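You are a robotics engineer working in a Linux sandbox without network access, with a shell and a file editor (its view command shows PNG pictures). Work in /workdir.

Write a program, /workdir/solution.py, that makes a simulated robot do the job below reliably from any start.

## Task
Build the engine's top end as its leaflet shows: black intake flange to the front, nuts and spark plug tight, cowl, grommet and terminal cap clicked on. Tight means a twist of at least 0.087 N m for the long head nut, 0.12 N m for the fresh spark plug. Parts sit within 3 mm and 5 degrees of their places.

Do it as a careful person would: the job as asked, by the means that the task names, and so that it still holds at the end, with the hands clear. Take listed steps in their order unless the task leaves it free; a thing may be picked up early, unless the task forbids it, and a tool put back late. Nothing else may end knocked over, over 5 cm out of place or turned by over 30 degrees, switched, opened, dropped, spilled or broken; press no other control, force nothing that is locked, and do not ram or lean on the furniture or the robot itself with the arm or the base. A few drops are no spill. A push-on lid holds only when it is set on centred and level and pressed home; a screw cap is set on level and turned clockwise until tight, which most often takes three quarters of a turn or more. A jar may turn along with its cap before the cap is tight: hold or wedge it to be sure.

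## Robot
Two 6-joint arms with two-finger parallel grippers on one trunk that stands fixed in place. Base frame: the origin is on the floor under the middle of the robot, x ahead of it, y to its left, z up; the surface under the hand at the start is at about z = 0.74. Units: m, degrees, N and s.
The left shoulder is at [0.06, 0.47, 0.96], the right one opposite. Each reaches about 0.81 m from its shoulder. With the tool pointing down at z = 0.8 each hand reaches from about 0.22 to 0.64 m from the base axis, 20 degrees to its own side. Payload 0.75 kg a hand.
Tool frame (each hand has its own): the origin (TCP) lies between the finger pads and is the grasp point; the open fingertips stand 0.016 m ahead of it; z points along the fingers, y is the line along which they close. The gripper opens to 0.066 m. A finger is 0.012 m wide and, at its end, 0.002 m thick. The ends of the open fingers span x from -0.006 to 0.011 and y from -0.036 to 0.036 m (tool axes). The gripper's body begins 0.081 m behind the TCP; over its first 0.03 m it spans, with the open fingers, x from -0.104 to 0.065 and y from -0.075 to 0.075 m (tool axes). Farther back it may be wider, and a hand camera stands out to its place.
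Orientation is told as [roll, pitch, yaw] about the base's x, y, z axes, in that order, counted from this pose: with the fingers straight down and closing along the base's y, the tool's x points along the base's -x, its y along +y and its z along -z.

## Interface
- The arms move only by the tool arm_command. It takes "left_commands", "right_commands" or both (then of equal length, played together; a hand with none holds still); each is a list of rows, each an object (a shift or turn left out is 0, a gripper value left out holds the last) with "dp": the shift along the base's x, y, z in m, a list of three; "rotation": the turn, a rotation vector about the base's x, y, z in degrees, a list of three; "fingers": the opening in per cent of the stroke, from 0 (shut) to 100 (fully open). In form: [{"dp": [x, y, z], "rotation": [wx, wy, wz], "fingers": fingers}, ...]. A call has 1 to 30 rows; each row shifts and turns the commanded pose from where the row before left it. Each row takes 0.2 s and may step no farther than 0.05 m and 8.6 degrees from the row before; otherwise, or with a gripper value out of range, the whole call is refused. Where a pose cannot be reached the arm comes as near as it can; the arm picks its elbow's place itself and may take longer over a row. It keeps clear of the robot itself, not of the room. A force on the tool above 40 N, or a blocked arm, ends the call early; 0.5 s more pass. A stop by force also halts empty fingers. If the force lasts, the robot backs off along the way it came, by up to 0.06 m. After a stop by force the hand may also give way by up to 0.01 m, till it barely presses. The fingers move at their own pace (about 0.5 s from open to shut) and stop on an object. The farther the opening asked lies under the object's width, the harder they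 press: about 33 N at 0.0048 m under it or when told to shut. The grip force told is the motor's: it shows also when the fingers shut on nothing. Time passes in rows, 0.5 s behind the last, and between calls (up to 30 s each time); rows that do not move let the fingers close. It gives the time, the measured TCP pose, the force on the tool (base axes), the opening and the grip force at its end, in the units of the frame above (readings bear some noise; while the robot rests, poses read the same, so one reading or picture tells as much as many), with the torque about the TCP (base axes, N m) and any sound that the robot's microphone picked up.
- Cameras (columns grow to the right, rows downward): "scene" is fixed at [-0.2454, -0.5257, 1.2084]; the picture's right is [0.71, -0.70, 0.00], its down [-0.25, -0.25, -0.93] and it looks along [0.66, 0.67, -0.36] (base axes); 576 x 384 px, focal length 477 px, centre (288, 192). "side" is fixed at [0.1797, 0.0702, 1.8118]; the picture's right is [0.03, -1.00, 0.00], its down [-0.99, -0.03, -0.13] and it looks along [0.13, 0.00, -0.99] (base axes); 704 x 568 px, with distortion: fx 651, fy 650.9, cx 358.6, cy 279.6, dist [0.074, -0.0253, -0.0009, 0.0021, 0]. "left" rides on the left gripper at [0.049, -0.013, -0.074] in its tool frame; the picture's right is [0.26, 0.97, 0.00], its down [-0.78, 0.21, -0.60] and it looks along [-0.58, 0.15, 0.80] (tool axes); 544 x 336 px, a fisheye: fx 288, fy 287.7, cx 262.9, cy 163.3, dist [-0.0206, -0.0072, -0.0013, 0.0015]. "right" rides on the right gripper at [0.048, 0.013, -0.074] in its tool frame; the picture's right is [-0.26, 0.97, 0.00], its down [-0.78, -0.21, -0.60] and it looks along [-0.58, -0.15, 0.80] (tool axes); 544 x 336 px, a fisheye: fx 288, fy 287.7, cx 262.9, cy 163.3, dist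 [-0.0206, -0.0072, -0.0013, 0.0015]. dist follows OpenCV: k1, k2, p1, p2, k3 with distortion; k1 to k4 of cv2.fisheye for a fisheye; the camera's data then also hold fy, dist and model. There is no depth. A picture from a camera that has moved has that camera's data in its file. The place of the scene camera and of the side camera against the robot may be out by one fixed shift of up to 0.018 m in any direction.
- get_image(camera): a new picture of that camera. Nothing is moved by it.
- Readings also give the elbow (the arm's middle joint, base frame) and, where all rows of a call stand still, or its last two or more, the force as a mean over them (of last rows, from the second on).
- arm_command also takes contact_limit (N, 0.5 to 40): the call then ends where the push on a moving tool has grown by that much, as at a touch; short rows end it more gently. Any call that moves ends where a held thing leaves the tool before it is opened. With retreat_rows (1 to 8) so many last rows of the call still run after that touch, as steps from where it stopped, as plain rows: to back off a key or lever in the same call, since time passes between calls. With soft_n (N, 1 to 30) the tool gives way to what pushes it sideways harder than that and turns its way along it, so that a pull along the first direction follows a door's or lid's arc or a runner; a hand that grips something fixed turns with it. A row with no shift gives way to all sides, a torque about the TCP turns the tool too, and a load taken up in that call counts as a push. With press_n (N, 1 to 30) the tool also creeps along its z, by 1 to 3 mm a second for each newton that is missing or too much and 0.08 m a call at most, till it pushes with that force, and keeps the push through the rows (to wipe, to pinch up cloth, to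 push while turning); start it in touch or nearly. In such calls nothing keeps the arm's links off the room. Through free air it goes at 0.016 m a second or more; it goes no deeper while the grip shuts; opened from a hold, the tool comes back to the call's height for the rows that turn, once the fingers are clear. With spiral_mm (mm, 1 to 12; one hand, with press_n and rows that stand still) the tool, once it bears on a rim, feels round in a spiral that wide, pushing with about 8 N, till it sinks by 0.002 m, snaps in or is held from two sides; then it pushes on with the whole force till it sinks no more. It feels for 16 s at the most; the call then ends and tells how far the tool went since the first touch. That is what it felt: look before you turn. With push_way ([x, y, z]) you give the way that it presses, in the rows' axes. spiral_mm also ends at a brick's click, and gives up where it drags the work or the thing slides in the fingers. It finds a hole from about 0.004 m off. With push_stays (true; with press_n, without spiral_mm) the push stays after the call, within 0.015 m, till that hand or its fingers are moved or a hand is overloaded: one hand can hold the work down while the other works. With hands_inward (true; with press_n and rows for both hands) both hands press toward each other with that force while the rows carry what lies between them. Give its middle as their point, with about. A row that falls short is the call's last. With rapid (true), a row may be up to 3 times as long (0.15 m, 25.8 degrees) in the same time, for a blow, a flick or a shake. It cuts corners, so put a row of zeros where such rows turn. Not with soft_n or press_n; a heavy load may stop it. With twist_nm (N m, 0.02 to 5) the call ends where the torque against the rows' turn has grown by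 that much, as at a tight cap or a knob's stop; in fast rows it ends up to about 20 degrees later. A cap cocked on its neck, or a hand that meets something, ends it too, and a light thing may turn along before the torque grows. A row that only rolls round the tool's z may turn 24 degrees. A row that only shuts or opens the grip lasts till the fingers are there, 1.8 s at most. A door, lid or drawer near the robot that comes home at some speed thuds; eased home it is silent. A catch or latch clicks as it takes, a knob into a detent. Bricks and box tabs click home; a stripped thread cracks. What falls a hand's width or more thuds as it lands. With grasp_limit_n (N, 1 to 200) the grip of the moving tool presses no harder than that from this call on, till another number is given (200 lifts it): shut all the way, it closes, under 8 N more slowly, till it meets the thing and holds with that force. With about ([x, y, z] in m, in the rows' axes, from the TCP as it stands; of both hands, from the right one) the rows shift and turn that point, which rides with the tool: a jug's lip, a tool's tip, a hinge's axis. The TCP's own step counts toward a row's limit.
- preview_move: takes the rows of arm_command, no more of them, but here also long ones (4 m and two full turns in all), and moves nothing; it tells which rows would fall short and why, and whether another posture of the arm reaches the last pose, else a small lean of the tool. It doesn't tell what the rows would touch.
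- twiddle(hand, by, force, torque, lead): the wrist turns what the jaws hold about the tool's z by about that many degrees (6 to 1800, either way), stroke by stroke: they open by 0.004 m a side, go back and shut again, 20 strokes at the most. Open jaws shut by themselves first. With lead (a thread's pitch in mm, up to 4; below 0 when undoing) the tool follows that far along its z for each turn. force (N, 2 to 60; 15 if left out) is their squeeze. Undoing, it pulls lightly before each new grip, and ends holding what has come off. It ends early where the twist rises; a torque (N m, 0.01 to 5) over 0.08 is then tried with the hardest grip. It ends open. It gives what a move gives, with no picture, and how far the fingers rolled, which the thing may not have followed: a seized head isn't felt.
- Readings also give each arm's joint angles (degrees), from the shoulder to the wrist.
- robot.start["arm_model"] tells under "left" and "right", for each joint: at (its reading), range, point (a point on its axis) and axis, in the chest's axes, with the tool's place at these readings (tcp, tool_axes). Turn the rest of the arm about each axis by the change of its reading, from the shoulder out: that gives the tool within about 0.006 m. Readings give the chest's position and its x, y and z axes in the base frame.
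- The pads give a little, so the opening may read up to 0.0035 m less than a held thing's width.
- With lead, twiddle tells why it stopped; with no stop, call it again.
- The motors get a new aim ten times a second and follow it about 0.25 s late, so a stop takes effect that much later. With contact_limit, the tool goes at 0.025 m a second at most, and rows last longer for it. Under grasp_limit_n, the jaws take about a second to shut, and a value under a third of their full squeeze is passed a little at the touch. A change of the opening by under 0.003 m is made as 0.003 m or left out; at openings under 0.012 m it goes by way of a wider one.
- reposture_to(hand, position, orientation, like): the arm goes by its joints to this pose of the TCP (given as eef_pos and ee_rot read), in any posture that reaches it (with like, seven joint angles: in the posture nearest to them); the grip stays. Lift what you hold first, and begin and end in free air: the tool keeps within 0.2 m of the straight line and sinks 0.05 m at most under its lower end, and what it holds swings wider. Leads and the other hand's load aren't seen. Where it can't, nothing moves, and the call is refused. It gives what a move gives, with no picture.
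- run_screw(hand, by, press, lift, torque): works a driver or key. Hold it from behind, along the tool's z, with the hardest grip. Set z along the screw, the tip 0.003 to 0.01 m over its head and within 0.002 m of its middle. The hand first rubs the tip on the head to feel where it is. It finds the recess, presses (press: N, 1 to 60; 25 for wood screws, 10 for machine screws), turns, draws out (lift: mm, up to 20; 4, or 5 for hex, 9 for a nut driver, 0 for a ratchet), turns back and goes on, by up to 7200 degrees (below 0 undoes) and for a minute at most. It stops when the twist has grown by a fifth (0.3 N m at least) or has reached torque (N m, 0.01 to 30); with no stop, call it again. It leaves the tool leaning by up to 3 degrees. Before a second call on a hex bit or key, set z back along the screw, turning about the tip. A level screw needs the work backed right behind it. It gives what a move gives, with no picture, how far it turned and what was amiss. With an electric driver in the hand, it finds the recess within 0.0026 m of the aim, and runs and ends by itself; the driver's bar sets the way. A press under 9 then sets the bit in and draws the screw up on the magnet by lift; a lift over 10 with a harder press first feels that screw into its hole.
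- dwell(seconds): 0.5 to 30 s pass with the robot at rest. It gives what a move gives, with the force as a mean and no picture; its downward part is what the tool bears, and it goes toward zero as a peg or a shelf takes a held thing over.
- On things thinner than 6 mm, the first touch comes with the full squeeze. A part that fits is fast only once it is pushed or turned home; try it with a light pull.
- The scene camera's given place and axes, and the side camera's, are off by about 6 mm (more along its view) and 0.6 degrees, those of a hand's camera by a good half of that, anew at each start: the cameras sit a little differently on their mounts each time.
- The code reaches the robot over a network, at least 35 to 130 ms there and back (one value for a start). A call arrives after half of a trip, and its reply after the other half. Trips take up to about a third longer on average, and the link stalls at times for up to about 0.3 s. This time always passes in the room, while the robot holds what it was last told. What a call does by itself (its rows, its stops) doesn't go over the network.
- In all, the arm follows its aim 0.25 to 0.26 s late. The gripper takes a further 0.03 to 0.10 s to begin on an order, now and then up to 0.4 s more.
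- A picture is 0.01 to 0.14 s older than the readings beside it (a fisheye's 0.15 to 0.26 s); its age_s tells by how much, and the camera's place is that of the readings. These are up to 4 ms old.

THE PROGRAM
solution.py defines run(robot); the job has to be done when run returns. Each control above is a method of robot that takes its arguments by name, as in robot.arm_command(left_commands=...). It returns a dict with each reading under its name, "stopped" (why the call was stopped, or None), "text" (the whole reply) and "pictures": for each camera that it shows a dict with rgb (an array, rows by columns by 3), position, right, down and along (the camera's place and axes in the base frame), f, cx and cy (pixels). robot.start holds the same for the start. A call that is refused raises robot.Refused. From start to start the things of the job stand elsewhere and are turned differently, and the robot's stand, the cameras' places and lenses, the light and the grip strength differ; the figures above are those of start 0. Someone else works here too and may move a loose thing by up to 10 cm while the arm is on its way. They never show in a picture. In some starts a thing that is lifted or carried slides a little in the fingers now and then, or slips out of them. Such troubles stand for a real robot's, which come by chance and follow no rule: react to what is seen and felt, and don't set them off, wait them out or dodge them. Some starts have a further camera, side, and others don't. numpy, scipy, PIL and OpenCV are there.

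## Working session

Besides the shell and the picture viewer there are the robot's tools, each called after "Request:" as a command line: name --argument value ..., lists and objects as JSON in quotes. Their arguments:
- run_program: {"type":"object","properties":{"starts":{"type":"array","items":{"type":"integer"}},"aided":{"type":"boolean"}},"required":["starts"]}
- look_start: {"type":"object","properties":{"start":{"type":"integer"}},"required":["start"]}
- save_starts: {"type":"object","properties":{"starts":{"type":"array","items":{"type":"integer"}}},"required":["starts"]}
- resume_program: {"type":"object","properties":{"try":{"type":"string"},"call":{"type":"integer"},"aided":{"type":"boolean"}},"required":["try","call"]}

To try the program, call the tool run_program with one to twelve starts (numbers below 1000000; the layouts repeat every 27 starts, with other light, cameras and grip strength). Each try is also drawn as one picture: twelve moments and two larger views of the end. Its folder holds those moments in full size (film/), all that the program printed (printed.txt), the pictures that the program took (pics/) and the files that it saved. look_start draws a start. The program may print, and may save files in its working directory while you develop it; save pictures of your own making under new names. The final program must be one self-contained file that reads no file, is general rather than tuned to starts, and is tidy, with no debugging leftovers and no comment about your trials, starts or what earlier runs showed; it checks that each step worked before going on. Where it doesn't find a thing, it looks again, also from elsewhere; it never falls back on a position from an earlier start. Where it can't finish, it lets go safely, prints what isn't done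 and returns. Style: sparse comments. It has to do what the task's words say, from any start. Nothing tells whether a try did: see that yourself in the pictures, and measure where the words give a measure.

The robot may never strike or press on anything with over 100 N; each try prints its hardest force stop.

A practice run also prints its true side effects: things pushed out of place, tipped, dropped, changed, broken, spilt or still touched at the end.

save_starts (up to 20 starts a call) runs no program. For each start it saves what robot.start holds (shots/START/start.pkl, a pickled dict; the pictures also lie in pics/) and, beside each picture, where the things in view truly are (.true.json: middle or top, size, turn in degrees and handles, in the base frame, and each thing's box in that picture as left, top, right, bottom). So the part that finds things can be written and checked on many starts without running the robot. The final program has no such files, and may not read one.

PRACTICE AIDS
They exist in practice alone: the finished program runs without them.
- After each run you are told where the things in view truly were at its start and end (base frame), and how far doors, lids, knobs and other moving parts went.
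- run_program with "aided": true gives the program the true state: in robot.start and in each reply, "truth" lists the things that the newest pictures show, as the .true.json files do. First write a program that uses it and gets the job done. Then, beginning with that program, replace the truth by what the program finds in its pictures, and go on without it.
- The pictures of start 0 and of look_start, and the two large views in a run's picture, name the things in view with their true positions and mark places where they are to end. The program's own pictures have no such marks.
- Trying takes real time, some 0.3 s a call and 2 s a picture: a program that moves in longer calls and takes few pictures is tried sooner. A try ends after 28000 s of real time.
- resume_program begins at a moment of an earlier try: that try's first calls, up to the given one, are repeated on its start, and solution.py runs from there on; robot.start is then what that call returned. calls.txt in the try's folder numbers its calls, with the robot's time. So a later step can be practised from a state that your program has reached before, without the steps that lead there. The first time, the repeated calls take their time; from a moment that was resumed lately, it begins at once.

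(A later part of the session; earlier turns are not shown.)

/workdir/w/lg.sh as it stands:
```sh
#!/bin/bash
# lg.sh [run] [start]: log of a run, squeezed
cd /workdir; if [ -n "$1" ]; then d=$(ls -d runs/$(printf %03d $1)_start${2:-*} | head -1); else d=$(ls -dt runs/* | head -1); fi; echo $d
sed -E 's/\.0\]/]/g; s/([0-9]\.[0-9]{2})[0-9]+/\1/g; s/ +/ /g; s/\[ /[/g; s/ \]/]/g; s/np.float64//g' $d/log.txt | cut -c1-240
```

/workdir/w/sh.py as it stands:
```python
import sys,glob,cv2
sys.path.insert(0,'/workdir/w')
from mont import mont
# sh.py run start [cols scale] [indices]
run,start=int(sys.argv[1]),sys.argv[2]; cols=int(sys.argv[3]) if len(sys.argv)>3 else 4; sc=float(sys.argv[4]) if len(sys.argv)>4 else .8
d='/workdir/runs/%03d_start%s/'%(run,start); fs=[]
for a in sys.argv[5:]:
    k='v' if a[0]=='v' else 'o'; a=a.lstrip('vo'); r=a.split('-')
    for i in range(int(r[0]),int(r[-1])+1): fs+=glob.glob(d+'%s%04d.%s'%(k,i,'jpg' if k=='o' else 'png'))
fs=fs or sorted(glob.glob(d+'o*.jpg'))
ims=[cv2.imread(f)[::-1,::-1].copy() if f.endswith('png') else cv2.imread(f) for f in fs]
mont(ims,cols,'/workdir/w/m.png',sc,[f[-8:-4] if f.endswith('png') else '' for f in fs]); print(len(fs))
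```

```bash
cd /workdir; w/lg.sh; python w/sh.py 27 0 4 .8 3-9 13-17
```

```text
runs/027_start0
[370|0] cost 1.75
[377|2] examine 0.75 [0.28 -0.22 -0.74 -0.73 0.52 0.07]
[377|2] cost 1.74
[381|3] last look 0.78 [-0.01 0.01 0. -0.04 -0.05 -0.06]
[386|3] at grasp [0.13 0.17 -0.94] [2.2 1.5 1.5]
[387|3] gap 9.2 for 10.0 force 33.1 [0.15 0.14 -0.32 0.16 0.02 -1.45]
[390|4] inhand up 0.84 [-0.35 -0.63 -0.8 0.02 -0.07 -0.04] gap 9.2 32.8
[390|4] watch [200. 20. -97. 40.] 43.61
[395|6] measure [[0.83, 76], [0.61, 57], [0.66, 134], [0.63, 128], [0.47, 108]] hand [-0.04 0.02 -0.2 -0.21 -0.1 -0.12] grip [-0.27 -0.04 -0.67 -0.16 0.06 0.42] gap 9.2
[395|6] sup 0.72 [-0.05 0.4 0.44 -1.1 1.24 23.11]
[399|8] measure [[0.77, 79], [0.71, 66], [0.7, 135], [0.7, 128], [0.46, 111]] hand [-0.12 -0.08 -0.06 0.08 -0.2 0.39] grip [-0.07 0.23 0.05 0.15 -0.02 1.13] gap 9.2
[399|8] sup 0.72 [-0.22 0.03 0.13 0.13 1.11 14.32]
[399|8] SAVED overnut
[413|10] measure [[0.81, 80], [0.75, 68], [0.57, 136], [0.66, 119], [0.53, 112]] hand [0.05 -0. 0.02 -0.19 -0.08 0.23] grip [-0.04 -0.36 0.45 0.01 -0.03 0.67] gap 9.2
[413|10] TRY [-0.33 0.04 -0.04 -0.39 -0.15 -1.19] [-0.12 0.22 -0.19 -0.24 0.05 -1.35] [0.31 0.36 -0.58 -0.39 0.18 -1.76] [0.2 -1.8 10.7] [(array([-13., -100., 8.]), -81.0, 0), (array([-176., -95., 8.]), -127.0, 0), (array([-20., -20., 162.]
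[414|10] up [-0.29 0.3 -0.17 -0.65 -0.09 -1.52] [-3.3 -2.5 -3.9]
[426|12] measure [[0.88, 81], [0.69, 65], [0.54, 134], [0.66, 120], [0.53, 112]] hand [-0.08 -0.05 -0.03 -0.01 -0.07 -0.24] grip [0.22 0.19 -0.67 0.3 -0.01 -0.04] gap 9.2
[426|12] TRY [0.11 0.08 0.08 -0.16 0.2 2.91] [0.23 0.16 0.17 -0.34 0.44 -1.46] [0.04 -0.19 0.74 -0.36 0.1 -1.72] [-1.7 -4. 6.7] [(array([-13., -100., 8.]), -81.0, 0), (array([-176., -95., 8.]), -127.0, 0), (array([-20., -20., 162.]), -122.0
[427|12] up [-0.08 -0.08 0.11 -0.66 -0.14 2.15] [1.3 -0.1 -2.3]
[440|14] measure [[0.84, 82], [0.6, 68], [0.67, 136], [0.69, 121], [0.54, 112]] hand [-0.01 0.06 -0.09 -0.12 0.03 0.01] grip [0.12 0.65 0.73 0.06 -0.03 0.08] gap 9.2
[440|14] TRY [-0.09 -0.08 0.03 0.13 0.34 3.14] [0.31 -0.2 0.16 0.26 1.8 0.97] [-0.35 0.01 -0.77 0.14 1.69 0.68] [-2.4 -3.5 6.6] [(array([-13., -100., 8.]), -81.0, 0), (array([-176., -95., 8.]), -127.0, 0), (array([-19., -19., 165.]), -123.0
[444|16] measure [[0.89, 83], [0.65, 84], [0.54, 109], [0.74, 123], [0.79, 107]] hand [0.2 0.05 0.58 -0.11 -0.15 0.17] grip [-0.19 1.23 -0.32 0.24 0.02 -0.1] gap 9.2
[444|16] turn [-0.61 0.64 -33.77 -0.76 1.09 1.44] [5.4 5.8 0.3] [-0.04 0.11 -0.03] 9.2
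[448|18] measure [[0.94, 79], [0.65, 71], [0.56, 64], [0.68, 119], [0.86, 87]] hand [-0.13 0.09 -0.25 0.06 0.67 -0.52] grip [-0.03 -0.84 0.42 0.05 0.03 -0.55] gap 9.2
[448|18] turn [-0.02 0.22 -70.49 -0.36 0.25 -1.7] [-3.8 -6.8 2.2] [0.15 0. 0.04] 9.2
[452|20] check 0.62 [-0.26 0.56 -72.49 -0.48 0.14 -1.58] [(array([-13., -100., 8.]), -81.0, 0), (array([-176., -95., 8.]), -127.0, 0), (array([-20., -20., 162.]), 167.0, 0), (array([-121., -185., 8.]), -92.0, 0), (array([-94., -18., 15.]), 
[452|20] SAVED nuton
12
```

View /workdir/w/m.png

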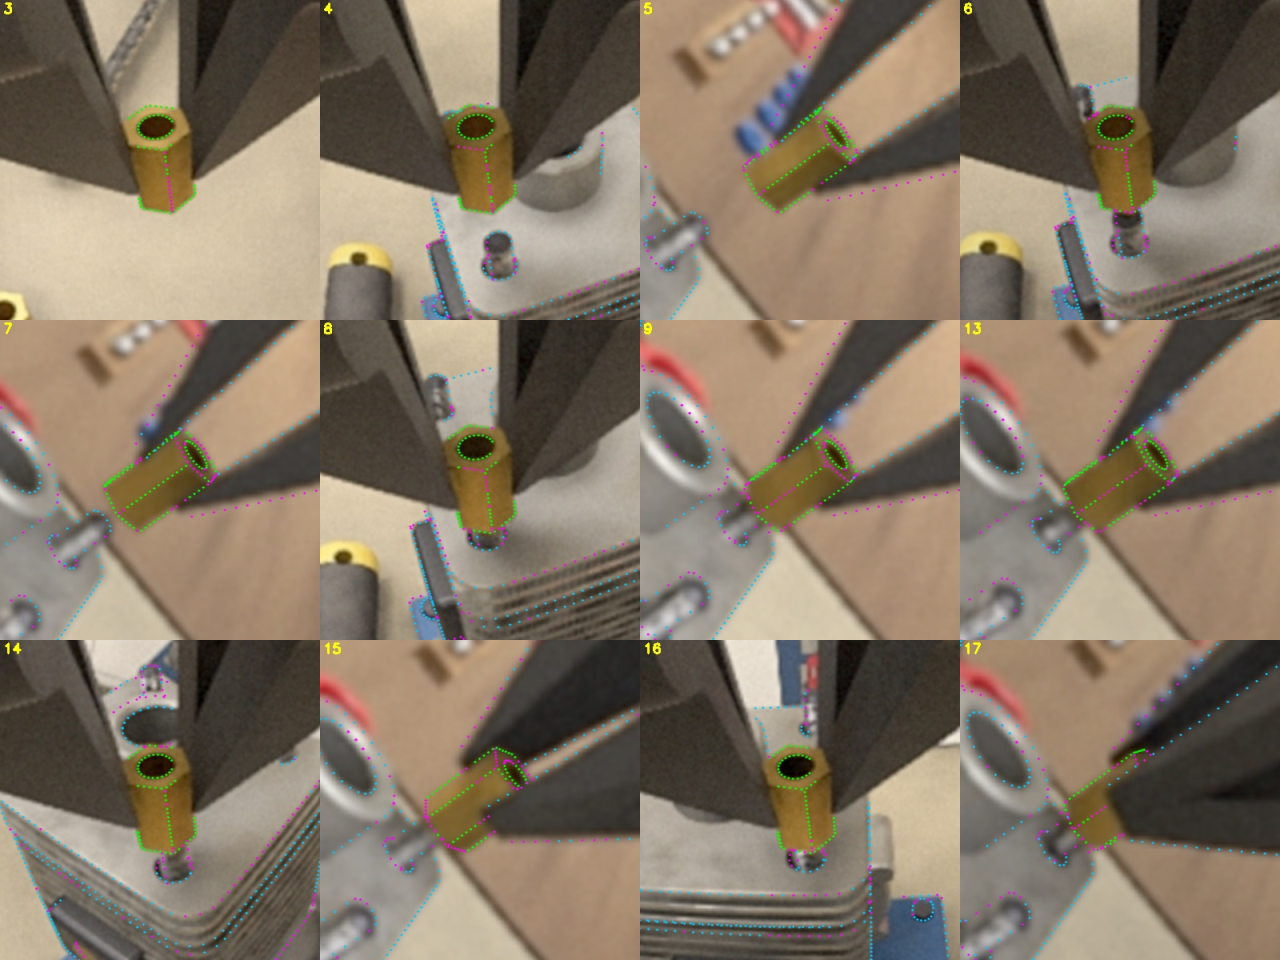

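```bash
cd /workdir; ls; ls w w/src; wc -l w/src/*.py w/*.py; cat w/build.sh
```

```text
pics
runs
shots
solution.py
start0
w
w:
__pycache__
a.png
b.png
base0.py
base1.py
base2.py
build.sh
cal.pkl
cal2.pkl
cal3.pkl
dev.py
devhook.py
eng.pkl
f1.py
f2.py
fit0.py
g1.py
g2.py
g3.py
g4.py
g5.py
g6.py
h1.py
h2.py
h3.py
h4.py
h5.py
h6.py
h7.py
h8.py
i1.py
i2.py
i3.py
i4.py
i5.py
i6.py
i7.py
kin.py
lg.sh
m.png
m1.png
m2.png
mask.pkl
mont.py
sets.pkl
sh.py
src
t1.py
t2.py
t3.py
t4.py
t5.py
t6.py
t7.py
t8.py
tr.py
x1.py
x2.py
x3.py
x4.py
x5.py
x6.py
x7.py
x8.py
x9.py
xm.py

w/src:
a_geom.py
b_solid.py
c_parts.py
d_vision.py
e_arm.py
f_room.py
h_start.py
j_bench.py
   127 w/src/a_geom.py
   129 w/src/b_solid.py
   132 w/src/c_parts.py
   173 w/src/d_vision.py
   200 w/src/e_arm.py
   136 w/src/f_room.py
   115 w/src/h_start.py
   157 w/src/j_bench.py
    31 w/base0.py
    76 w/base1.py
    91 w/base2.py
    94 w/dev.py
    83 w/devhook.py
    24 w/f1.py
    38 w/f2.py
   109 w/fit0.py
    34 w/g1.py
    38 w/g2.py
    10 w/g3.py
    13 w/g4.py
    16 w/g5.py
    14 w/g6.py
    12 w/h1.py
     6 w/h2.py
    17 w/h3.py
    14 w/h4.py
    13 w/h5.py
    47 w/h6.py
    12 w/h7.py
    24 w/h8.py
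     6 w/i1.py
     7 w/i2.py
     3 w/i3.py
    21 w/i4.py
     4 w/i5.py
    17 w/i6.py
     9 w/i7.py
    13 w/kin.py
    30 w/mont.py
    12 w/sh.py
    21 w/t1.py
    19 w/t2.py
    31 w/t3.py
    25 w/t4.py
    45 w/t5.py
     5 w/t6.py
    14 w/t7.py
     5 w/t8.py
     9 w/tr.py
    30 w/x1.py
    32 w/x2.py
    39 w/x3.py
    25 w/x4.py
    15 w/x5.py
    15 w/x6.py
    17 w/x7.py
    13 w/x8.py
    16 w/x9.py
    82 w/xm.py
  2565 total
#!/bin/bash
# build.sh [exp file]: dev build; without an argument the final program
cd /workdir; cat w/src/[a-y]_*.py > solution.py
if [ -n "$1" ]; then cat w/devhook.py "$@" >> solution.py; fi
python -c "import ast;ast.parse(open('solution.py').read())"
```

```bash
cd /workdir; cat w/src/a_geom.py w/src/b_solid.py
```

```text
"""Builds the top end of a small engine with two arms and their hand cameras.

Lengths are in mm. The world frame stands on the table under the cylinder's axis, x toward the leaflet.
"""
import cv2
import numpy as np
from scipy.optimize import least_squares
from scipy.spatial.transform import Rotation


class Trouble(Exception):
    """A step did not go as it should."""


# ---------------------------------------------------------------- poses

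def shift(x=0.0, y=0.0, z=0.0):
    T = np.eye(4)
    T[:3, 3] = x, y, z
    return T


def turn(axis, degrees):
    a = np.radians(degrees)
    T = np.zeros(np.shape(a) + (4, 4)) + np.eye(4)
    i, j = {'x': (1, 2), 'y': (2, 0), 'z': (0, 1)}[axis]
    T[..., i, i] = T[..., j, j] = np.cos(a)
    T[..., j, i] = np.sin(a)
    T[..., i, j] = -np.sin(a)
    return T


def inverse(T):
    return np.linalg.inv(T)


def carry(T, points):
    return np.asarray(points) @ np.swapaxes(T[..., :3, :3], -1, -2) + (T[:3, 3] if T.ndim == 2 else T[..., None, :3, 3])


def nudged(T, d):
    """T turned about its own origin by d[:3] (degrees) and shifted by d[3:], both in the parent's axes."""
    out = T.copy()
    out[:3, :3] = cv2.Rodrigues(np.radians(np.array(d[:3], float)))[0] @ T[:3, :3]
    out[:3, 3] += d[3:]
    return out


def offset(A, B):
    """The nudge that takes B to A."""
    rotation = Rotation.from_matrix(A[..., :3, :3] @ np.swapaxes(B[..., :3, :3], -1, -2))
    return np.concatenate([rotation.as_rotvec(degrees=True), A[..., :3, 3] - B[..., :3, 3]], -1)


def norm(v):
    return np.linalg.norm(v, axis=-1)


def unit(v):
    return v / (norm(v)[..., None] + 1e-12)


def heading(v):
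    return np.degrees(np.arctan2(v[..., 1], v[..., 0]))


def lean(T):
    """Angle between a pose's z and the upright."""
    return np.degrees(np.arccos(np.clip(T[..., 2, 2], -1, 1)))


def wrapped(degrees, period=360.0):
    return (degrees + period / 2) % period - period / 2


DOWN = turn('y', 180)


# ---------------------------------------------------------------- arm geometry, from the shoulder

UPPER_ARM, ELBOW_SET, FOREARM, HAND = 300.0, 59.55, 300.0, 199.72
JOINT_LOW = np.array([-170, -95, 27, -165, 13, -168])
JOINT_HIGH = np.array([170, 66, 165, 165, 120, 168])


def links(q):
    """Poses of the elbow, the wrist and the tool."""
    q = np.moveaxis(np.asarray(q, float), -1, 0)
    elbow = turn('z', q[0]) @ turn('y', q[1]) @ shift(ELBOW_SET, 0, UPPER_ARM) @ turn('y', q[2])
    wrist = elbow @ shift(z=FOREARM) @ turn('z', q[3]) @ turn('y', q[4])
    return elbow, wrist, wrist @ turn('z', q[5]) @ shift(z=HAND)


def joints_for(T):
    """Joint angles for tool poses, elbow up and wrist bent forward; NaN where out of reach."""
    w = T[..., :3, 3] - HAND * T[..., :3, 2]
    upper, bend = np.hypot(UPPER_ARM, ELBOW_SET), np.arctan2(ELBOW_SET, UPPER_ARM)
    c = (norm(w) ** 2 - upper ** 2 - FOREARM ** 2) / (2 * upper * FOREARM)
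    e = np.where(np.abs(c) < 1, np.arccos(np.clip(c, -1, 1)), np.nan)
    q0 = heading(w)
    q1 = np.degrees(np.arctan2(norm(w[..., :2]), w[..., 2])
                    - np.arctan2(FOREARM * np.sin(e), upper + FOREARM * np.cos(e)) - bend)
    q2 = np.degrees(e + bend)
    M = turn('y', -q1 - q2) @ turn('z', -q0) @ T
    return np.stack([q0, q1, q2, heading(M[..., :2, 2]), lean(M),
                     np.degrees(np.arctan2(M[..., 2, 1], -M[..., 2, 0]))], -1)


def joint_margin(q):
    return np.nan_to_num(np.minimum(q - JOINT_LOW, JOINT_HIGH - q).min(-1), nan=-99.0)


def weight_torques(q):
    """Rough torque of the arm's own weight on each joint, N m."""
    q = np.asarray(q, float)
    elbow, wrist, tool = links(q)
    e, w = elbow[..., :3, 3], wrist[..., :3, 3]
    hand = (tool @ [-10, 0, -90, 1])[..., :3]
    masses = [(1, 0.8, 0.7 * e), (2, 0.75, 0.45 * e + 0.55 * w), (5, 0.75, hand)]
    joints = [(1, 0 * e, elbow[..., :3, 1]), (2, e, elbow[..., :3, 1]), (3, e, elbow[..., :3, 2]), (4, w, wrist[..., :3, 1])]
    out = np.zeros_like(q)
    for j, origin, axis in joints:
        for last, mass, centre in masses:
            if last >= j:
                arm = centre - origin
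                out[..., j] += mass * 9.81e-3 * (arm[..., 0] * axis[..., 1] - arm[..., 1] * axis[..., 0])
    return out


# ---------------------------------------------------------------- solids

def circle(radius, x=0.0, y=0.0, count=None):
    count = count or int(np.clip(4 * round(radius * 0.5 + 2), 12, 40))
    a = np.arange(count) * 2 * np.pi / count
    return np.c_[x + radius * np.cos(a), y + radius * np.sin(a)]


def polygon(across_flats, count):
    a = (np.arange(count) + 0.5) * 2 * np.pi / count + np.pi / 2
    return across_flats / 2 / np.cos(np.pi / count) * np.c_[np.cos(a), np.sin(a)]


def rectangle(length, width, radius=0.0, x=0.0, y=0.0):
    out = []
    for k, (sx, sy) in enumerate([(1, 1), (-1, 1), (-1, -1), (1, -1)]):
        a = np.radians(90 * k + np.linspace(0, 90, 5 if radius else 1))
        out.append(np.c_[x + sx * (length / 2 - radius) + radius * np.cos(a),
                         y + sy * (width / 2 - radius) + radius * np.sin(a)])
    return np.concatenate(out)


class Solid:
    """A convex outline drawn up from z0 to z1, with round holes.

    show picks the edges that a camera can rely on: t(op), b(ottom), s(ides), h(ole rims), c(reases).
    """

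    def __init__(self, outline, z0, z1, top=None, holes=(), show='tbsh', place=np.eye(4), pitch=2.0):
        top = outline if top is None else top
        low, high = np.c_[outline, np.full(len(outline), z0)], np.c_[top, np.full(len(top), z1)]
        side = unit(np.cross(np.roll(low + high, -1, 0) - low - high, high - low))
        up = np.tile([0.0, 0, 1], (len(low), 1))
        self.place, self.holes, self.z0, self.z1 = place, list(holes), z0, z1
        self.back = inverse(place)
        self.normals = np.r_[side, up[:1], -up[:1]]
        self.levels = np.r_[(side * low).sum(1), z1, -z0]
        self.corners = carry(place, np.r_[low, high])
        self.middle = np.r_[low, high].mean(0)
        self.radius = norm(np.r_[low, high] - self.middle).max()
        lines = []
        if 't' in show:
            lines.append((high, np.roll(high, -1, 0), up, side))
        if 'b' in show:
            lines.append((low, np.roll(low, -1, 0), -up, side))
        if 's' in show:
            lines.append((low, high, np.roll(side, 1, 0), side))
        for x, y, r in self.holes if 'h' in show else []:
            rim = circle(r, x, y)
            wall = unit(np.c_[[x, y] - (rim + np.roll(rim, -1, 0)) / 2, np.zeros(len(rim))])
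            for z, face in (z1, 1.0), (z0, -1.0):
                ring = np.c_[rim, np.full(len(rim), z)]
                lines.append((ring, np.roll(ring, -1, 0), 0 * wall + [0, 0, face], wall))
        self.edges = np.zeros((0, 13))
        for a, b, first, second in lines:
            count = np.maximum(1, np.round(norm(b - a) / pitch)).astype(int)
            i = np.repeat(np.arange(len(a)), count)
            t = np.concatenate([(np.arange(n) + 0.5) / n for n in count])[:, None]
            crease = ('c' in show) & ((first * second).sum(1) < 0.8)
            axes = [v[i] @ place[:3, :3].T for v in (unit(b - a), first, second)]
            self.edges = np.r_[self.edges, np.c_[carry(place, a[i] + t * (b - a)[i]), *axes, crease[i]]]

    def hides(self, points, eye, grow=-0.2):
        P, eye = carry(self.back, points), carry(self.back, eye)
        way = unit(eye - P)
        along = np.maximum(((self.middle - P) * way).sum(1), 0)
        near = np.flatnonzero(norm(P + along[:, None] * way - self.middle) < self.radius + max(grow, 0) * 2)
        hidden = np.zeros(len(P), bool)
        if len(near):
            P, way = P[near], way[near]
            rate = way @ self.normals.T + 1e-9
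            t = (self.levels + grow - P @ self.normals.T) / rate
            enter = np.maximum(np.where(rate < 0, t, -1e9).max(1), 0)
            leave = np.minimum(np.where(rate > 0, t, 1e9).min(1), norm(eye - P))
            hit = enter < leave
            for x, y, r in self.holes:
                ends = [norm((P + s[:, None] * way)[:, :2] - [x, y]) for s in (enter, np.maximum(leave, enter))]
                hit &= np.maximum(*ends) > r - grow
            hidden[near] = hit
        return hidden


def rod(radius, z0, z1, top_radius=None, x=0.0, y=0.0, **options):
    low = circle(radius, x, y)
    return Solid(low, z0, z1, circle(top_radius or radius, x, y, len(low)), **options)


class Shape:
    def __init__(self, *solids, margin=-0.2):
        self.solids, self.margin = solids, margin
        self.edges = np.concatenate([s.edges for s in solids])
        self.corners = np.concatenate([s.corners for s in solids])

    def facing(self, eye):
        """Which edge points lie on an outline, or on a crease that faces the eye."""
        look = eye - self.edges[:, :3]
        a, b = (look * self.edges[:, 6:9]).sum(1) > 0, (look * self.edges[:, 9:12]).sum(1) > 0
        return np.flatnonzero((a != b) | (a & (self.edges[:, 12] > 0)))

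    def hides(self, points, eye):
        hidden = np.zeros(len(points), bool)
        for solid in self.solids:
            hidden |= solid.hides(points, eye, self.margin)
        return hidden


class Wires(Shape):
    """Bare lines, each given by its ends and its number of points."""

    def __init__(self, lines):
        self.solids = ()
        self.edges = np.array([np.r_[a + (b - a) * (i + 0.5) / n, unit(b - a), 0, 0, 1, 0, 0, -1, 1]
                               for a, b, n in lines for i in range(n)])


class Frame:
    """A pose that pictures may refine, in a parent frame or in the world, and the shape that rides on it."""

    def __init__(self, local, shape=None, parent=None):
        self.local, self.shape, self.parent = local.copy(), shape, parent

    @property
    def pose(self):
        return self.local if self.parent is None else self.parent.pose @ self.local

    def chain(self):
        return [self] + (self.parent.chain() if self.parent else [])
```

```bash
cd /workdir; cat w/src/c_parts.py w/src/d_vision.py
```

```text
# ---------------------------------------------------------------- the hand and the engine

LENS_RIM = 1.02
TIP = np.array([3.0, 0.0, 16.75])
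WIDE = 66.0


def finger_solids(gap, show=''):
    """Each finger is a wedge under a thick root; its pad leans in toward the tip."""
    out = []
    for s in (1, -1):
        def section(x0, x1, y0, y1):
            return rectangle(x1 - x0, y1 - y0, x=(x0 + x1) / 2, y=s * (gap + y0 + y1) / 2)
        waist = section(-23.6, 15.2, 5.3, 25.2)
        out.append(Solid(waist, -52, 0, section(-4.75, 4.7, 0.1, 2.8), show=show, place=shift(*TIP)))
        out.append(Solid(section(-31, 27, 7, 30), -72, -52, waist, show='', place=shift(*TIP)))
    return out


def finger_lines(gap):
    """The edges of the fingers that their own camera sees."""
    def pad(x, slope, back):
        return [x + slope * back, gap / 2 + 0.07 + 0.101 * back, -back]

    def flank(back):
        return [4.69 + 0.2026 * back, gap / 2 + 2.79 + 0.431 * back, -back]
    lines = [(pad(-4.76, -0.362, 2), pad(-4.76, -0.362, 58), 22), (flank(2), flank(50), 22),
             (pad(-2.8, 0, 0), pad(2.7, 0, 0), 8), (pad(6.1, 0, 71.8), pad(17.1, 0, 71.8), 6),
             (pad(-4.91, 0.2026, 28), pad(-4.91, 0.2026, 58), 10), (pad(5.36, -0.364, 28), pad(5.36, -0.364, 50), 8)]
    return Wires([(TIP + np.multiply(a, [1, s, 1]), TIP + np.multiply(b, [1, s, 1]), n) for a, b, n in lines for s in (1, -1)])


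STUDS = 20.0 * np.array([(1, 1), (-1, 1), (-1, -1), (1, -1)])
DECK, PISTON_TOP, STUD_TOP = 81.85, 109.95, 156.0
CRANK = shift(z=46) @ turn('y', 90)
CRANKCASE = Shape(
    Solid(rectangle(111.3, 131.4, x=9.8), 0.7, 5, pitch=4),
    Solid(rectangle(56.4, 60.4, 6), DECK - 8, DECK, holes=[(0, 0, 18.45)], show='thc'),
    Solid(rectangle(62, 62), 5, DECK - 6, show=''),
    Solid(rectangle(44, 96), 5, 14, show=''),
    rod(16.78, DECK - 8, PISTON_TOP, show='tsc'),
    rod(42, 28, 61, place=CRANK, show=''), rod(18, -44, -28, place=CRANK, show=''), rod(7, -60, -44, place=CRANK, show=''),
    *[rod(2.53, DECK, STUD_TOP, x=x, y=y, show='ts', pitch=2.5) for x, y in STUDS],
    *[rod(4.75, 5, 9.7, x=9.8 + 46.15 * a, y=56 * b, pitch=4) for a in (1, -1) for b in (1, -1)])


# ---------------------------------------------------------------- the parts

def tool_pose(point, azimuth, tilt, roll=0.0):
    """The tool at a point, leaning by tilt from straight down so that it points along the azimuth."""
    return shift(*point) @ turn('z', azimuth) @ turn('y', -np.asarray(tilt)) @ turn('z', roll) @ DOWN


def grips(point, width, azimuths=(0,), bite=5.0, tilts=range(-60, 61, 6), dislike=0):
    """Ways to hold a part at a point that lies bite behind the fingertips: pose of the tool, width and cost."""
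    return [(tool_pose(point, azimuth, tilt) @ shift(*[0, 0, bite] - TIP), width, dislike + abs(tilt) * (0.3 if tilt > 0 else 0.45))
            for azimuth in azimuths for tilt in tilts]


def pinches(width):
    """Ways to take a thin part off a surface, with the fingertips' lower corner on that surface."""
    out = []
    for tilt in range(-42, 43, 6):
        side, inset = np.copysign(1, tilt), min(4.7, 33 / (abs(tilt) + 0.1) - 0.3)
        out.append((tool_pose((-side * inset, 0, 0.4), 0, tilt) @ shift(*-TIP - [side * 4.7, 0, 0]), width, 15 + abs(tilt)))
    return out


def stud_holes(radius):
    return [(x, y, radius) for x, y in STUDS]


class Kind:
    """A sort of part, in a frame at the middle of its foot. It looks the same when turned by period (0: round)."""

    def __init__(self, name, period, squeeze, ways, *solids, flips=False, lies=None):
        self.name, self.period, self.squeeze, self.flips, self.lies = name, period, squeeze, flips, lies
        self.shape = Shape(*solids)
        self.height, self.radius = self.shape.corners[:, 2].max(), norm(self.shape.corners[:, :2]).max()
        self.tools, self.widths, self.costs = map(np.array, zip(*ways))
        self.twins = turn('z', np.arange(0, 360, period or 15))
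        if flips:
            self.twins = np.r_[self.twins, shift(z=self.height) @ turn('x', 180) @ self.twins]


STEEP = range(-108, 109, 6)
BASE_GASKET = Kind('base gasket', 180, 6, grips((0, 0, 0.7), 60, bite=8, dislike=4) + grips((0, 0, 0.7), 56, [90], 8),
                   Solid(rectangle(55.8, 59.8, 6), 0, 1.5, holes=[(0, 0, 19.1)] + stud_holes(3.75)))
BORE = [(0, 0, 17.13)] + stud_holes(3.47)
BARREL = Kind('barrel', 360, 200, grips((0, 0, 42), 58, [90, 270], 4) + grips((0, 24, 41), 16, [0, 180], 6, dislike=15)
              + grips((0, -24, 41), 16, [0, 180], 6, dislike=15),
              Solid(rectangle(58.1, 64, 7.5), 1.9, 47.8, holes=BORE, show='tbsc'),
              Solid(rectangle(53.8, 53.8, 5.9), 47.8, 48, holes=BORE, show='thc'),
              Solid(rectangle(21.6, 27.3, 3), 29, 34.2, place=shift(z=24) @ turn('y', -90), show='ts'),
              rod(5.5, 34.2, 34.3, place=shift(z=24) @ turn('y', -90), show='t'))
COPPER_GASKET = Kind('copper gasket', 180, 6, grips((0, 0, 0.5), 54, [0, 90], 8),
                     Solid(rectangle(53.9, 53.9, 6), 0, 1, holes=[(0, 0, 17.6)] + stud_holes(3.75)))
HEAD = Kind('head', 180, 200, grips((0, 0, 22.5), 22, range(0, 180, 15), 4),
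            Solid(rectangle(58, 64, 7.2), 2.2, 13.8, holes=stud_holes(3.62), show='tbshc'), Solid(rectangle(54, 54, 6), 0, 2.2, show=''),
            rod(11.3, 13.8, 27.2, show='ts'), rod(8, 27.2, 27.25, holes=[(0, 0, 7.07)], show='hc'))
WASHER = Kind('washer', 0, 12, grips((0, 0, 0.8), 14, bite=4) + pinches(14),
              rod(6.95, 0, 1.6, holes=[(0, 0, 3.46)], show='th', pitch=1), flips=True)
NUT = Kind('nut', 60, 200, grips((0, 0, 11), 10, bite=3, tilts=STEEP) + grips((0, 0, 11), 11.5, [30], 3, STEEP, dislike=20),
           Solid(polygon(10, 6), 0, 16, holes=[(0, 0, 2.97)], show='tbshc', pitch=1), flips=True, lies=5.0)
PLUG = Kind('spark plug', 60, 200, grips((0, 0, 16.5), 19, bite=3, tilts=STEEP) + grips((0, 0, 32), 10.6, [0, 30], 4, STEEP, dislike=25),
            rod(6.65, 0, 7.85, show='bs'), rod(8.95, 7.85, 11.9, show='bs'), Solid(polygon(18.9, 6), 11.9, 19, show='tbsc'),
            rod(7.35, 19, 25.8, 5.3, show='s'), rod(5.3, 25.8, 36.9, show='ts'), rod(2.85, 39, 45.1, show='ts'), lies=9.5)
COWL = Kind('cowl', 180, 200, grips((0, 0, 39.5), 37.6, range(0, 180, 15), 3),
            Solid(rectangle(64.8, 70.9, 9.1), 0, 32.7, holes=[(0, 0, 14.7)], show='tbs'),
            rod(18.8, 32.7, 43, holes=[(0, 0, 14.7)], show='tshc'),
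            *[Solid(rectangle(43.5, 3, y=y), 32.6, 32.7, show='t') for y in (-30.1, -24.05, 24.05, 30.1)])
GROMMET = Kind('grommet', 0, 10, grips((0, 0, 11), 41.8, bite=2.5),
               rod(20.9, 6.6, 13.4, holes=[(0, 0, 11.7)], show='tbs'), rod(20.9, 13.4, 15, 18.3, holes=[(0, 0, 11.7)], show='th'),
               rod(14.5, 0, 6.6, holes=[(0, 0, 11.8)], show='bsh'))
CAP = Kind('terminal cap', 0, 15, grips((0, 0, 23), 17.4, bite=4, tilts=STEEP),
           rod(8.7, 0, 30, show='bs'), rod(8.7, 30, 32.5, 6.4, show='tbs'), rod(8, 0, 0.1, holes=[(0, 0, 6)], show='hc'), lies=8.7)

RACK = Shape(Solid(rectangle(24, 160), 0, 6, show='tsc'), *[Solid(rectangle(24, 8.4, y=y), 6, 15, show='tsc') for y in (-66, -22, 22, 66)])
RAILS = Shape(Solid(rectangle(40, 142), 0, 6, show='tsc'), *[Solid(rectangle(40, 8, y=y), 6, 15, show='tsc') for y in (-60, -30, 30, 60)])
BLOCK = Shape(Solid(rectangle(34, 34), 0, 15.6, show='tbsc'))


class Part(Frame):
    def __init__(self, kind, pose):
        super().__init__(pose, kind.shape)
        self.kind, self.mounted = kind, False

    @property
    def middle(self):
        return carry(self.pose, [0, 0, self.kind.height / 2])


# ---------------------------------------------------------------- pictures

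def sample(image, uv):
    uv = uv.astype(np.float32)
    return cv2.remap(image, uv[..., 0], uv[..., 1], cv2.INTER_CUBIC, borderMode=cv2.BORDER_REPLICATE)


class View:
    """A hand camera's picture, with the frames of the hand and the camera when it was taken."""
    BINS, PAD = 8, 70

    def __init__(self, picture, hand, mount, gap):
        self.rgb = np.ascontiguousarray(picture['rgb'])
        self.focal = np.array([picture['f'], picture.get('fy', picture['f'])])
        self.centre = np.array([picture['cx'], picture['cy']])
        self.bend = np.r_[np.asarray(picture['dist'])[3::-1], 1.0]
        self.size = np.array(self.rgb.shape[1::-1])
        self.hand, self.gap = Frame(hand), gap
        self.camera = Frame(mount, parent=self.hand)
        self.tone = cv2.GaussianBlur(np.sqrt(self.rgb.astype(np.float32) + 8) * 16, (0, 0), 0.6)
        self.clear = self.clear_of_fingers()
        self.edge_maps = None

    @property
    def eye(self):
        return self.camera.pose[:3, 3]

    def project(self, points):
        X = carry(inverse(self.camera.pose), points)
        r = norm(X[..., :2]) + 1e-9
        angle = np.arctan2(r, X[..., 2])
        return X[..., :2] * (angle * np.polyval(self.bend, np.minimum(angle, 1.4) ** 2) / r)[..., None] * self.focal + self.centre

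    def ray(self, uv):
        x = (np.asarray(uv, float) - self.centre) / self.focal
        angle = r = norm(x)[..., None] + 1e-9
        for _ in range(5):
            angle = r / np.polyval(self.bend, angle ** 2)
        return np.concatenate([x / r * np.sin(angle), np.cos(angle)], -1) @ self.camera.pose[:3, :3].T

    def on_level(self, uv, z):
        way = self.ray(uv)
        return self.eye + way * (z - self.eye[2]) / np.minimum(way[..., 2:], -1e-3)

    def clear_of_fingers(self):
        mask = np.zeros(self.size[::-1], np.uint8)
        for solid in finger_solids(self.gap):
            a, b = solid.corners[:, None], solid.corners[None]
            points = np.concatenate([(a + t * (b - a)).reshape(-1, 3) for t in (0, 0.25, 0.5)])
            uv = self.project(carry(self.hand.pose, points))
            cv2.fillConvexPoly(mask, cv2.convexHull(np.round(uv).astype(np.int32)), 1)
        mask = cv2.dilate(mask, np.ones((5, 5), np.uint8))
        v, u = np.indices(mask.shape)
        mask[norm((np.stack([u, v], -1) - self.centre) / self.focal) > LENS_RIM] = 1
        mask[:3] = mask[-3:] = mask[:, :3] = mask[:, -3:] = 1
        return mask == 0

    def shows(self, uv):
        i = np.clip(np.round(uv).astype(int), 0, self.size - 1)
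        return self.clear[i[..., 1], i[..., 0]]

    def outline(self, body, blockers=()):
        """The body's edge points that this camera should see, as rows of point and tangent in the body's frame."""
        T = body.pose
        edges = body.shape.edges[body.shape.facing(carry(inverse(T), self.eye))]
        edges = edges[self.shows(self.project(carry(T, edges[:, :3])))]
        for other in [body] + [b for b in blockers if b is not body]:
            back = inverse(other.pose)
            edges = edges[~other.shape.hides(carry(back @ T, edges[:, :3]), carry(back, self.eye))]
        return edges[:, :6]

    def across(self, T, edges):
        """World points, their pixels, the edges' normals in the picture and the pixel shift along these per mm."""
        P, tangent = carry(T, edges[:, :3]), edges[:, 3:6] @ T[:3, :3].T
        side = unit(np.cross(P - self.eye, tangent))
        uv, ahead, aside = self.project(np.stack([P, P + 0.1 * tangent, P + 0.1 * side]))
        normal = unit(ahead - uv)[:, ::-1] * [1, -1]
        return P, uv, normal, side * ((aside - uv) * normal).sum(1)[:, None] / 0.1

    def find_edges(self, uv, normal, reach):
        """Distance along each normal to the likeliest edge, and how much that edge counts."""
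        steps = np.arange(-reach - 1, reach + 1.01, 0.5)
        line = uv[:, None] + steps[:, None] * normal[:, None]
        tangent = (normal[:, ::-1] * [1, -1])[:, None]
        a, b, c = (sample(self.tone, line + k * tangent) for k in (-1, 0, 1))
        mean = (a + b + c) / 3
        G = norm(mean[:, 2:] - mean[:, :-2])
        straight = G[:, 1:-1] > 0.9 * norm(c - a)[:, 2:-2]
        peak = (G[:, 1:-1] >= G[:, 2:]) & (G[:, 1:-1] >= G[:, :-2]) & straight
        merit = peak * np.sqrt(G[:, 1:-1]) * np.exp(-0.5 * (steps[2:-2] / (0.8 * reach)) ** 2)
        rows, i = np.arange(len(uv)), merit.argmax(1) + 1
        before, top, after = G[rows, i - 1], G[rows, i], G[rows, i + 1]
        distance = steps[i + 1] + np.clip(0.25 * (before - after) / (before - 2 * top + after - 1e-9), -0.5, 0.5)
        return distance, (merit.max(1) > 0) * np.clip((top - 3) / 10, 0, 1)

    def maps(self):
        """For each edge direction, how near every pixel is to such an edge."""
        if self.edge_maps is None:
            gx, gy = cv2.Sobel(self.tone, -1, 1, 0) / 8, cv2.Sobel(self.tone, -1, 0, 1) / 8
            xx, yy, xy = (gx * gx).sum(2), (gy * gy).sum(2), (gx * gy).sum(2)
            strength, angle = np.sqrt(xx + yy), 0.5 * np.arctan2(2 * xy, xx - yy)
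            v, u = np.indices(strength.shape)
            here, step = np.stack([u, v], -1), np.stack([np.cos(angle), np.sin(angle)], -1)
            ridge = (strength >= sample(strength, here + step)) & (strength >= sample(strength, here - step))
            edge = ridge * np.clip((strength - 2.5) / 7, 0, 1) * self.clear
            maps = []
            for k in range(self.BINS):
                match = edge * np.clip(3 * np.cos(2 * angle - 2 * np.pi * k / self.BINS) - 1.6, 0, 1)
                spread = cv2.GaussianBlur(cv2.dilate(match.astype(np.float32), np.ones((2, 2), np.uint8), anchor=(0, 0)), (0, 0), 0.9)
                maps.append(np.pad(np.where(self.clear, spread, 0.15), self.PAD, constant_values=0.15))
            self.edge_maps = np.array(maps, np.float32)
        return self.edge_maps

    def slide(self, T, edges, reach):
        """Slides an outline over the picture. Gives the best match and the pixels that its middle goes from and to."""
        edges = edges[::len(edges) // 250 + 1]
        _, uv, normal, _ = self.across(T, edges)
        k = np.round(np.arctan2(normal[:, 1], normal[:, 0]) / np.pi * self.BINS).astype(int) % self.BINS
        reach = int(min(reach, self.PAD))
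        at = np.clip(np.floor(uv).astype(int), 0, self.size - 1) + self.PAD - reach
        windows = np.lib.stride_tricks.sliding_window_view(self.maps(), (2 * reach + 1,) * 2, (1, 2))
        score = windows[k, at[:, 1], at[:, 0]].mean(0)
        v, u = np.unravel_index(score.argmax(), score.shape)
        return score[v, u], uv.mean(0), uv.mean(0) + [u - reach, v - reach]


def refine(pairs, free, blockers=(), reaches=(4, 3, 2, 1.5, 1.5)):
    """Moves the free frames till, for each pair of a view and a body, the body's edges lie on the picture's.

    free maps a frame to (expected pose, spread of its six nudges). Gives the share of each body's edge
    points that each view confirms, with their number, and the information that the pictures hold.
    """
    frames = list(free)
    bodies = list(dict.fromkeys([body for _, body in pairs] + list(blockers)))
    support = {}
    for step, reach in enumerate(reaches):
        if step % 2 == 0:
            outlines = {(view, body): view.outline(body, bodies) for view, body in pairs}
        H, g = np.zeros((6 * len(frames),) * 2), np.zeros(6 * len(frames))
        for (view, body), edges in outlines.items():
            support[view, body] = 0.0, len(edges)
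            if len(edges) < 4:
                continue
            P, uv, normal, slope = view.across(body.pose, edges)
            distance, trust = view.find_edges(uv, normal, reach)
            J = np.zeros((len(P), len(g)))
            for i, frame in enumerate(frames):
                sign = (frame in body.chain()) - (frame in view.camera.chain())
                if sign:
                    axes = frame.parent.pose[:3, :3] if frame.parent else np.eye(3)
                    J[:, 6 * i:6 * i + 6] = sign * np.c_[np.radians(np.cross(P - frame.pose[:3, 3], slope)) @ axes, slope @ axes]
            weight = trust / (1 + (distance / (0.3 * reach)) ** 2) / (0.4 * reach) ** 2
            H += J.T @ (J * weight[:, None])
            g += J.T @ (weight * distance)
            support[view, body] = np.mean((trust > 0.15) & (np.abs(distance) < 0.8)), len(edges)
        if frames:
            prior = np.concatenate([np.asarray(free[f][1], float) ** -2 for f in frames])
            drift = np.concatenate([offset(f.local, free[f][0]) for f in frames])
            d = np.linalg.solve(H + np.diag(prior), g - prior * drift)
            for i, frame in enumerate(frames):
                frame.local = nudged(frame.local, d[6 * i:6 * i + 6])
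    return support, H


def spread(degrees, mm):
    return np.r_[np.broadcast_to(degrees, 3), np.broadcast_to(mm, 3)]


def share(support):
    shares, counts = np.array(list(support.values())).T
    return shares @ counts / max(counts.sum(), 1)
```

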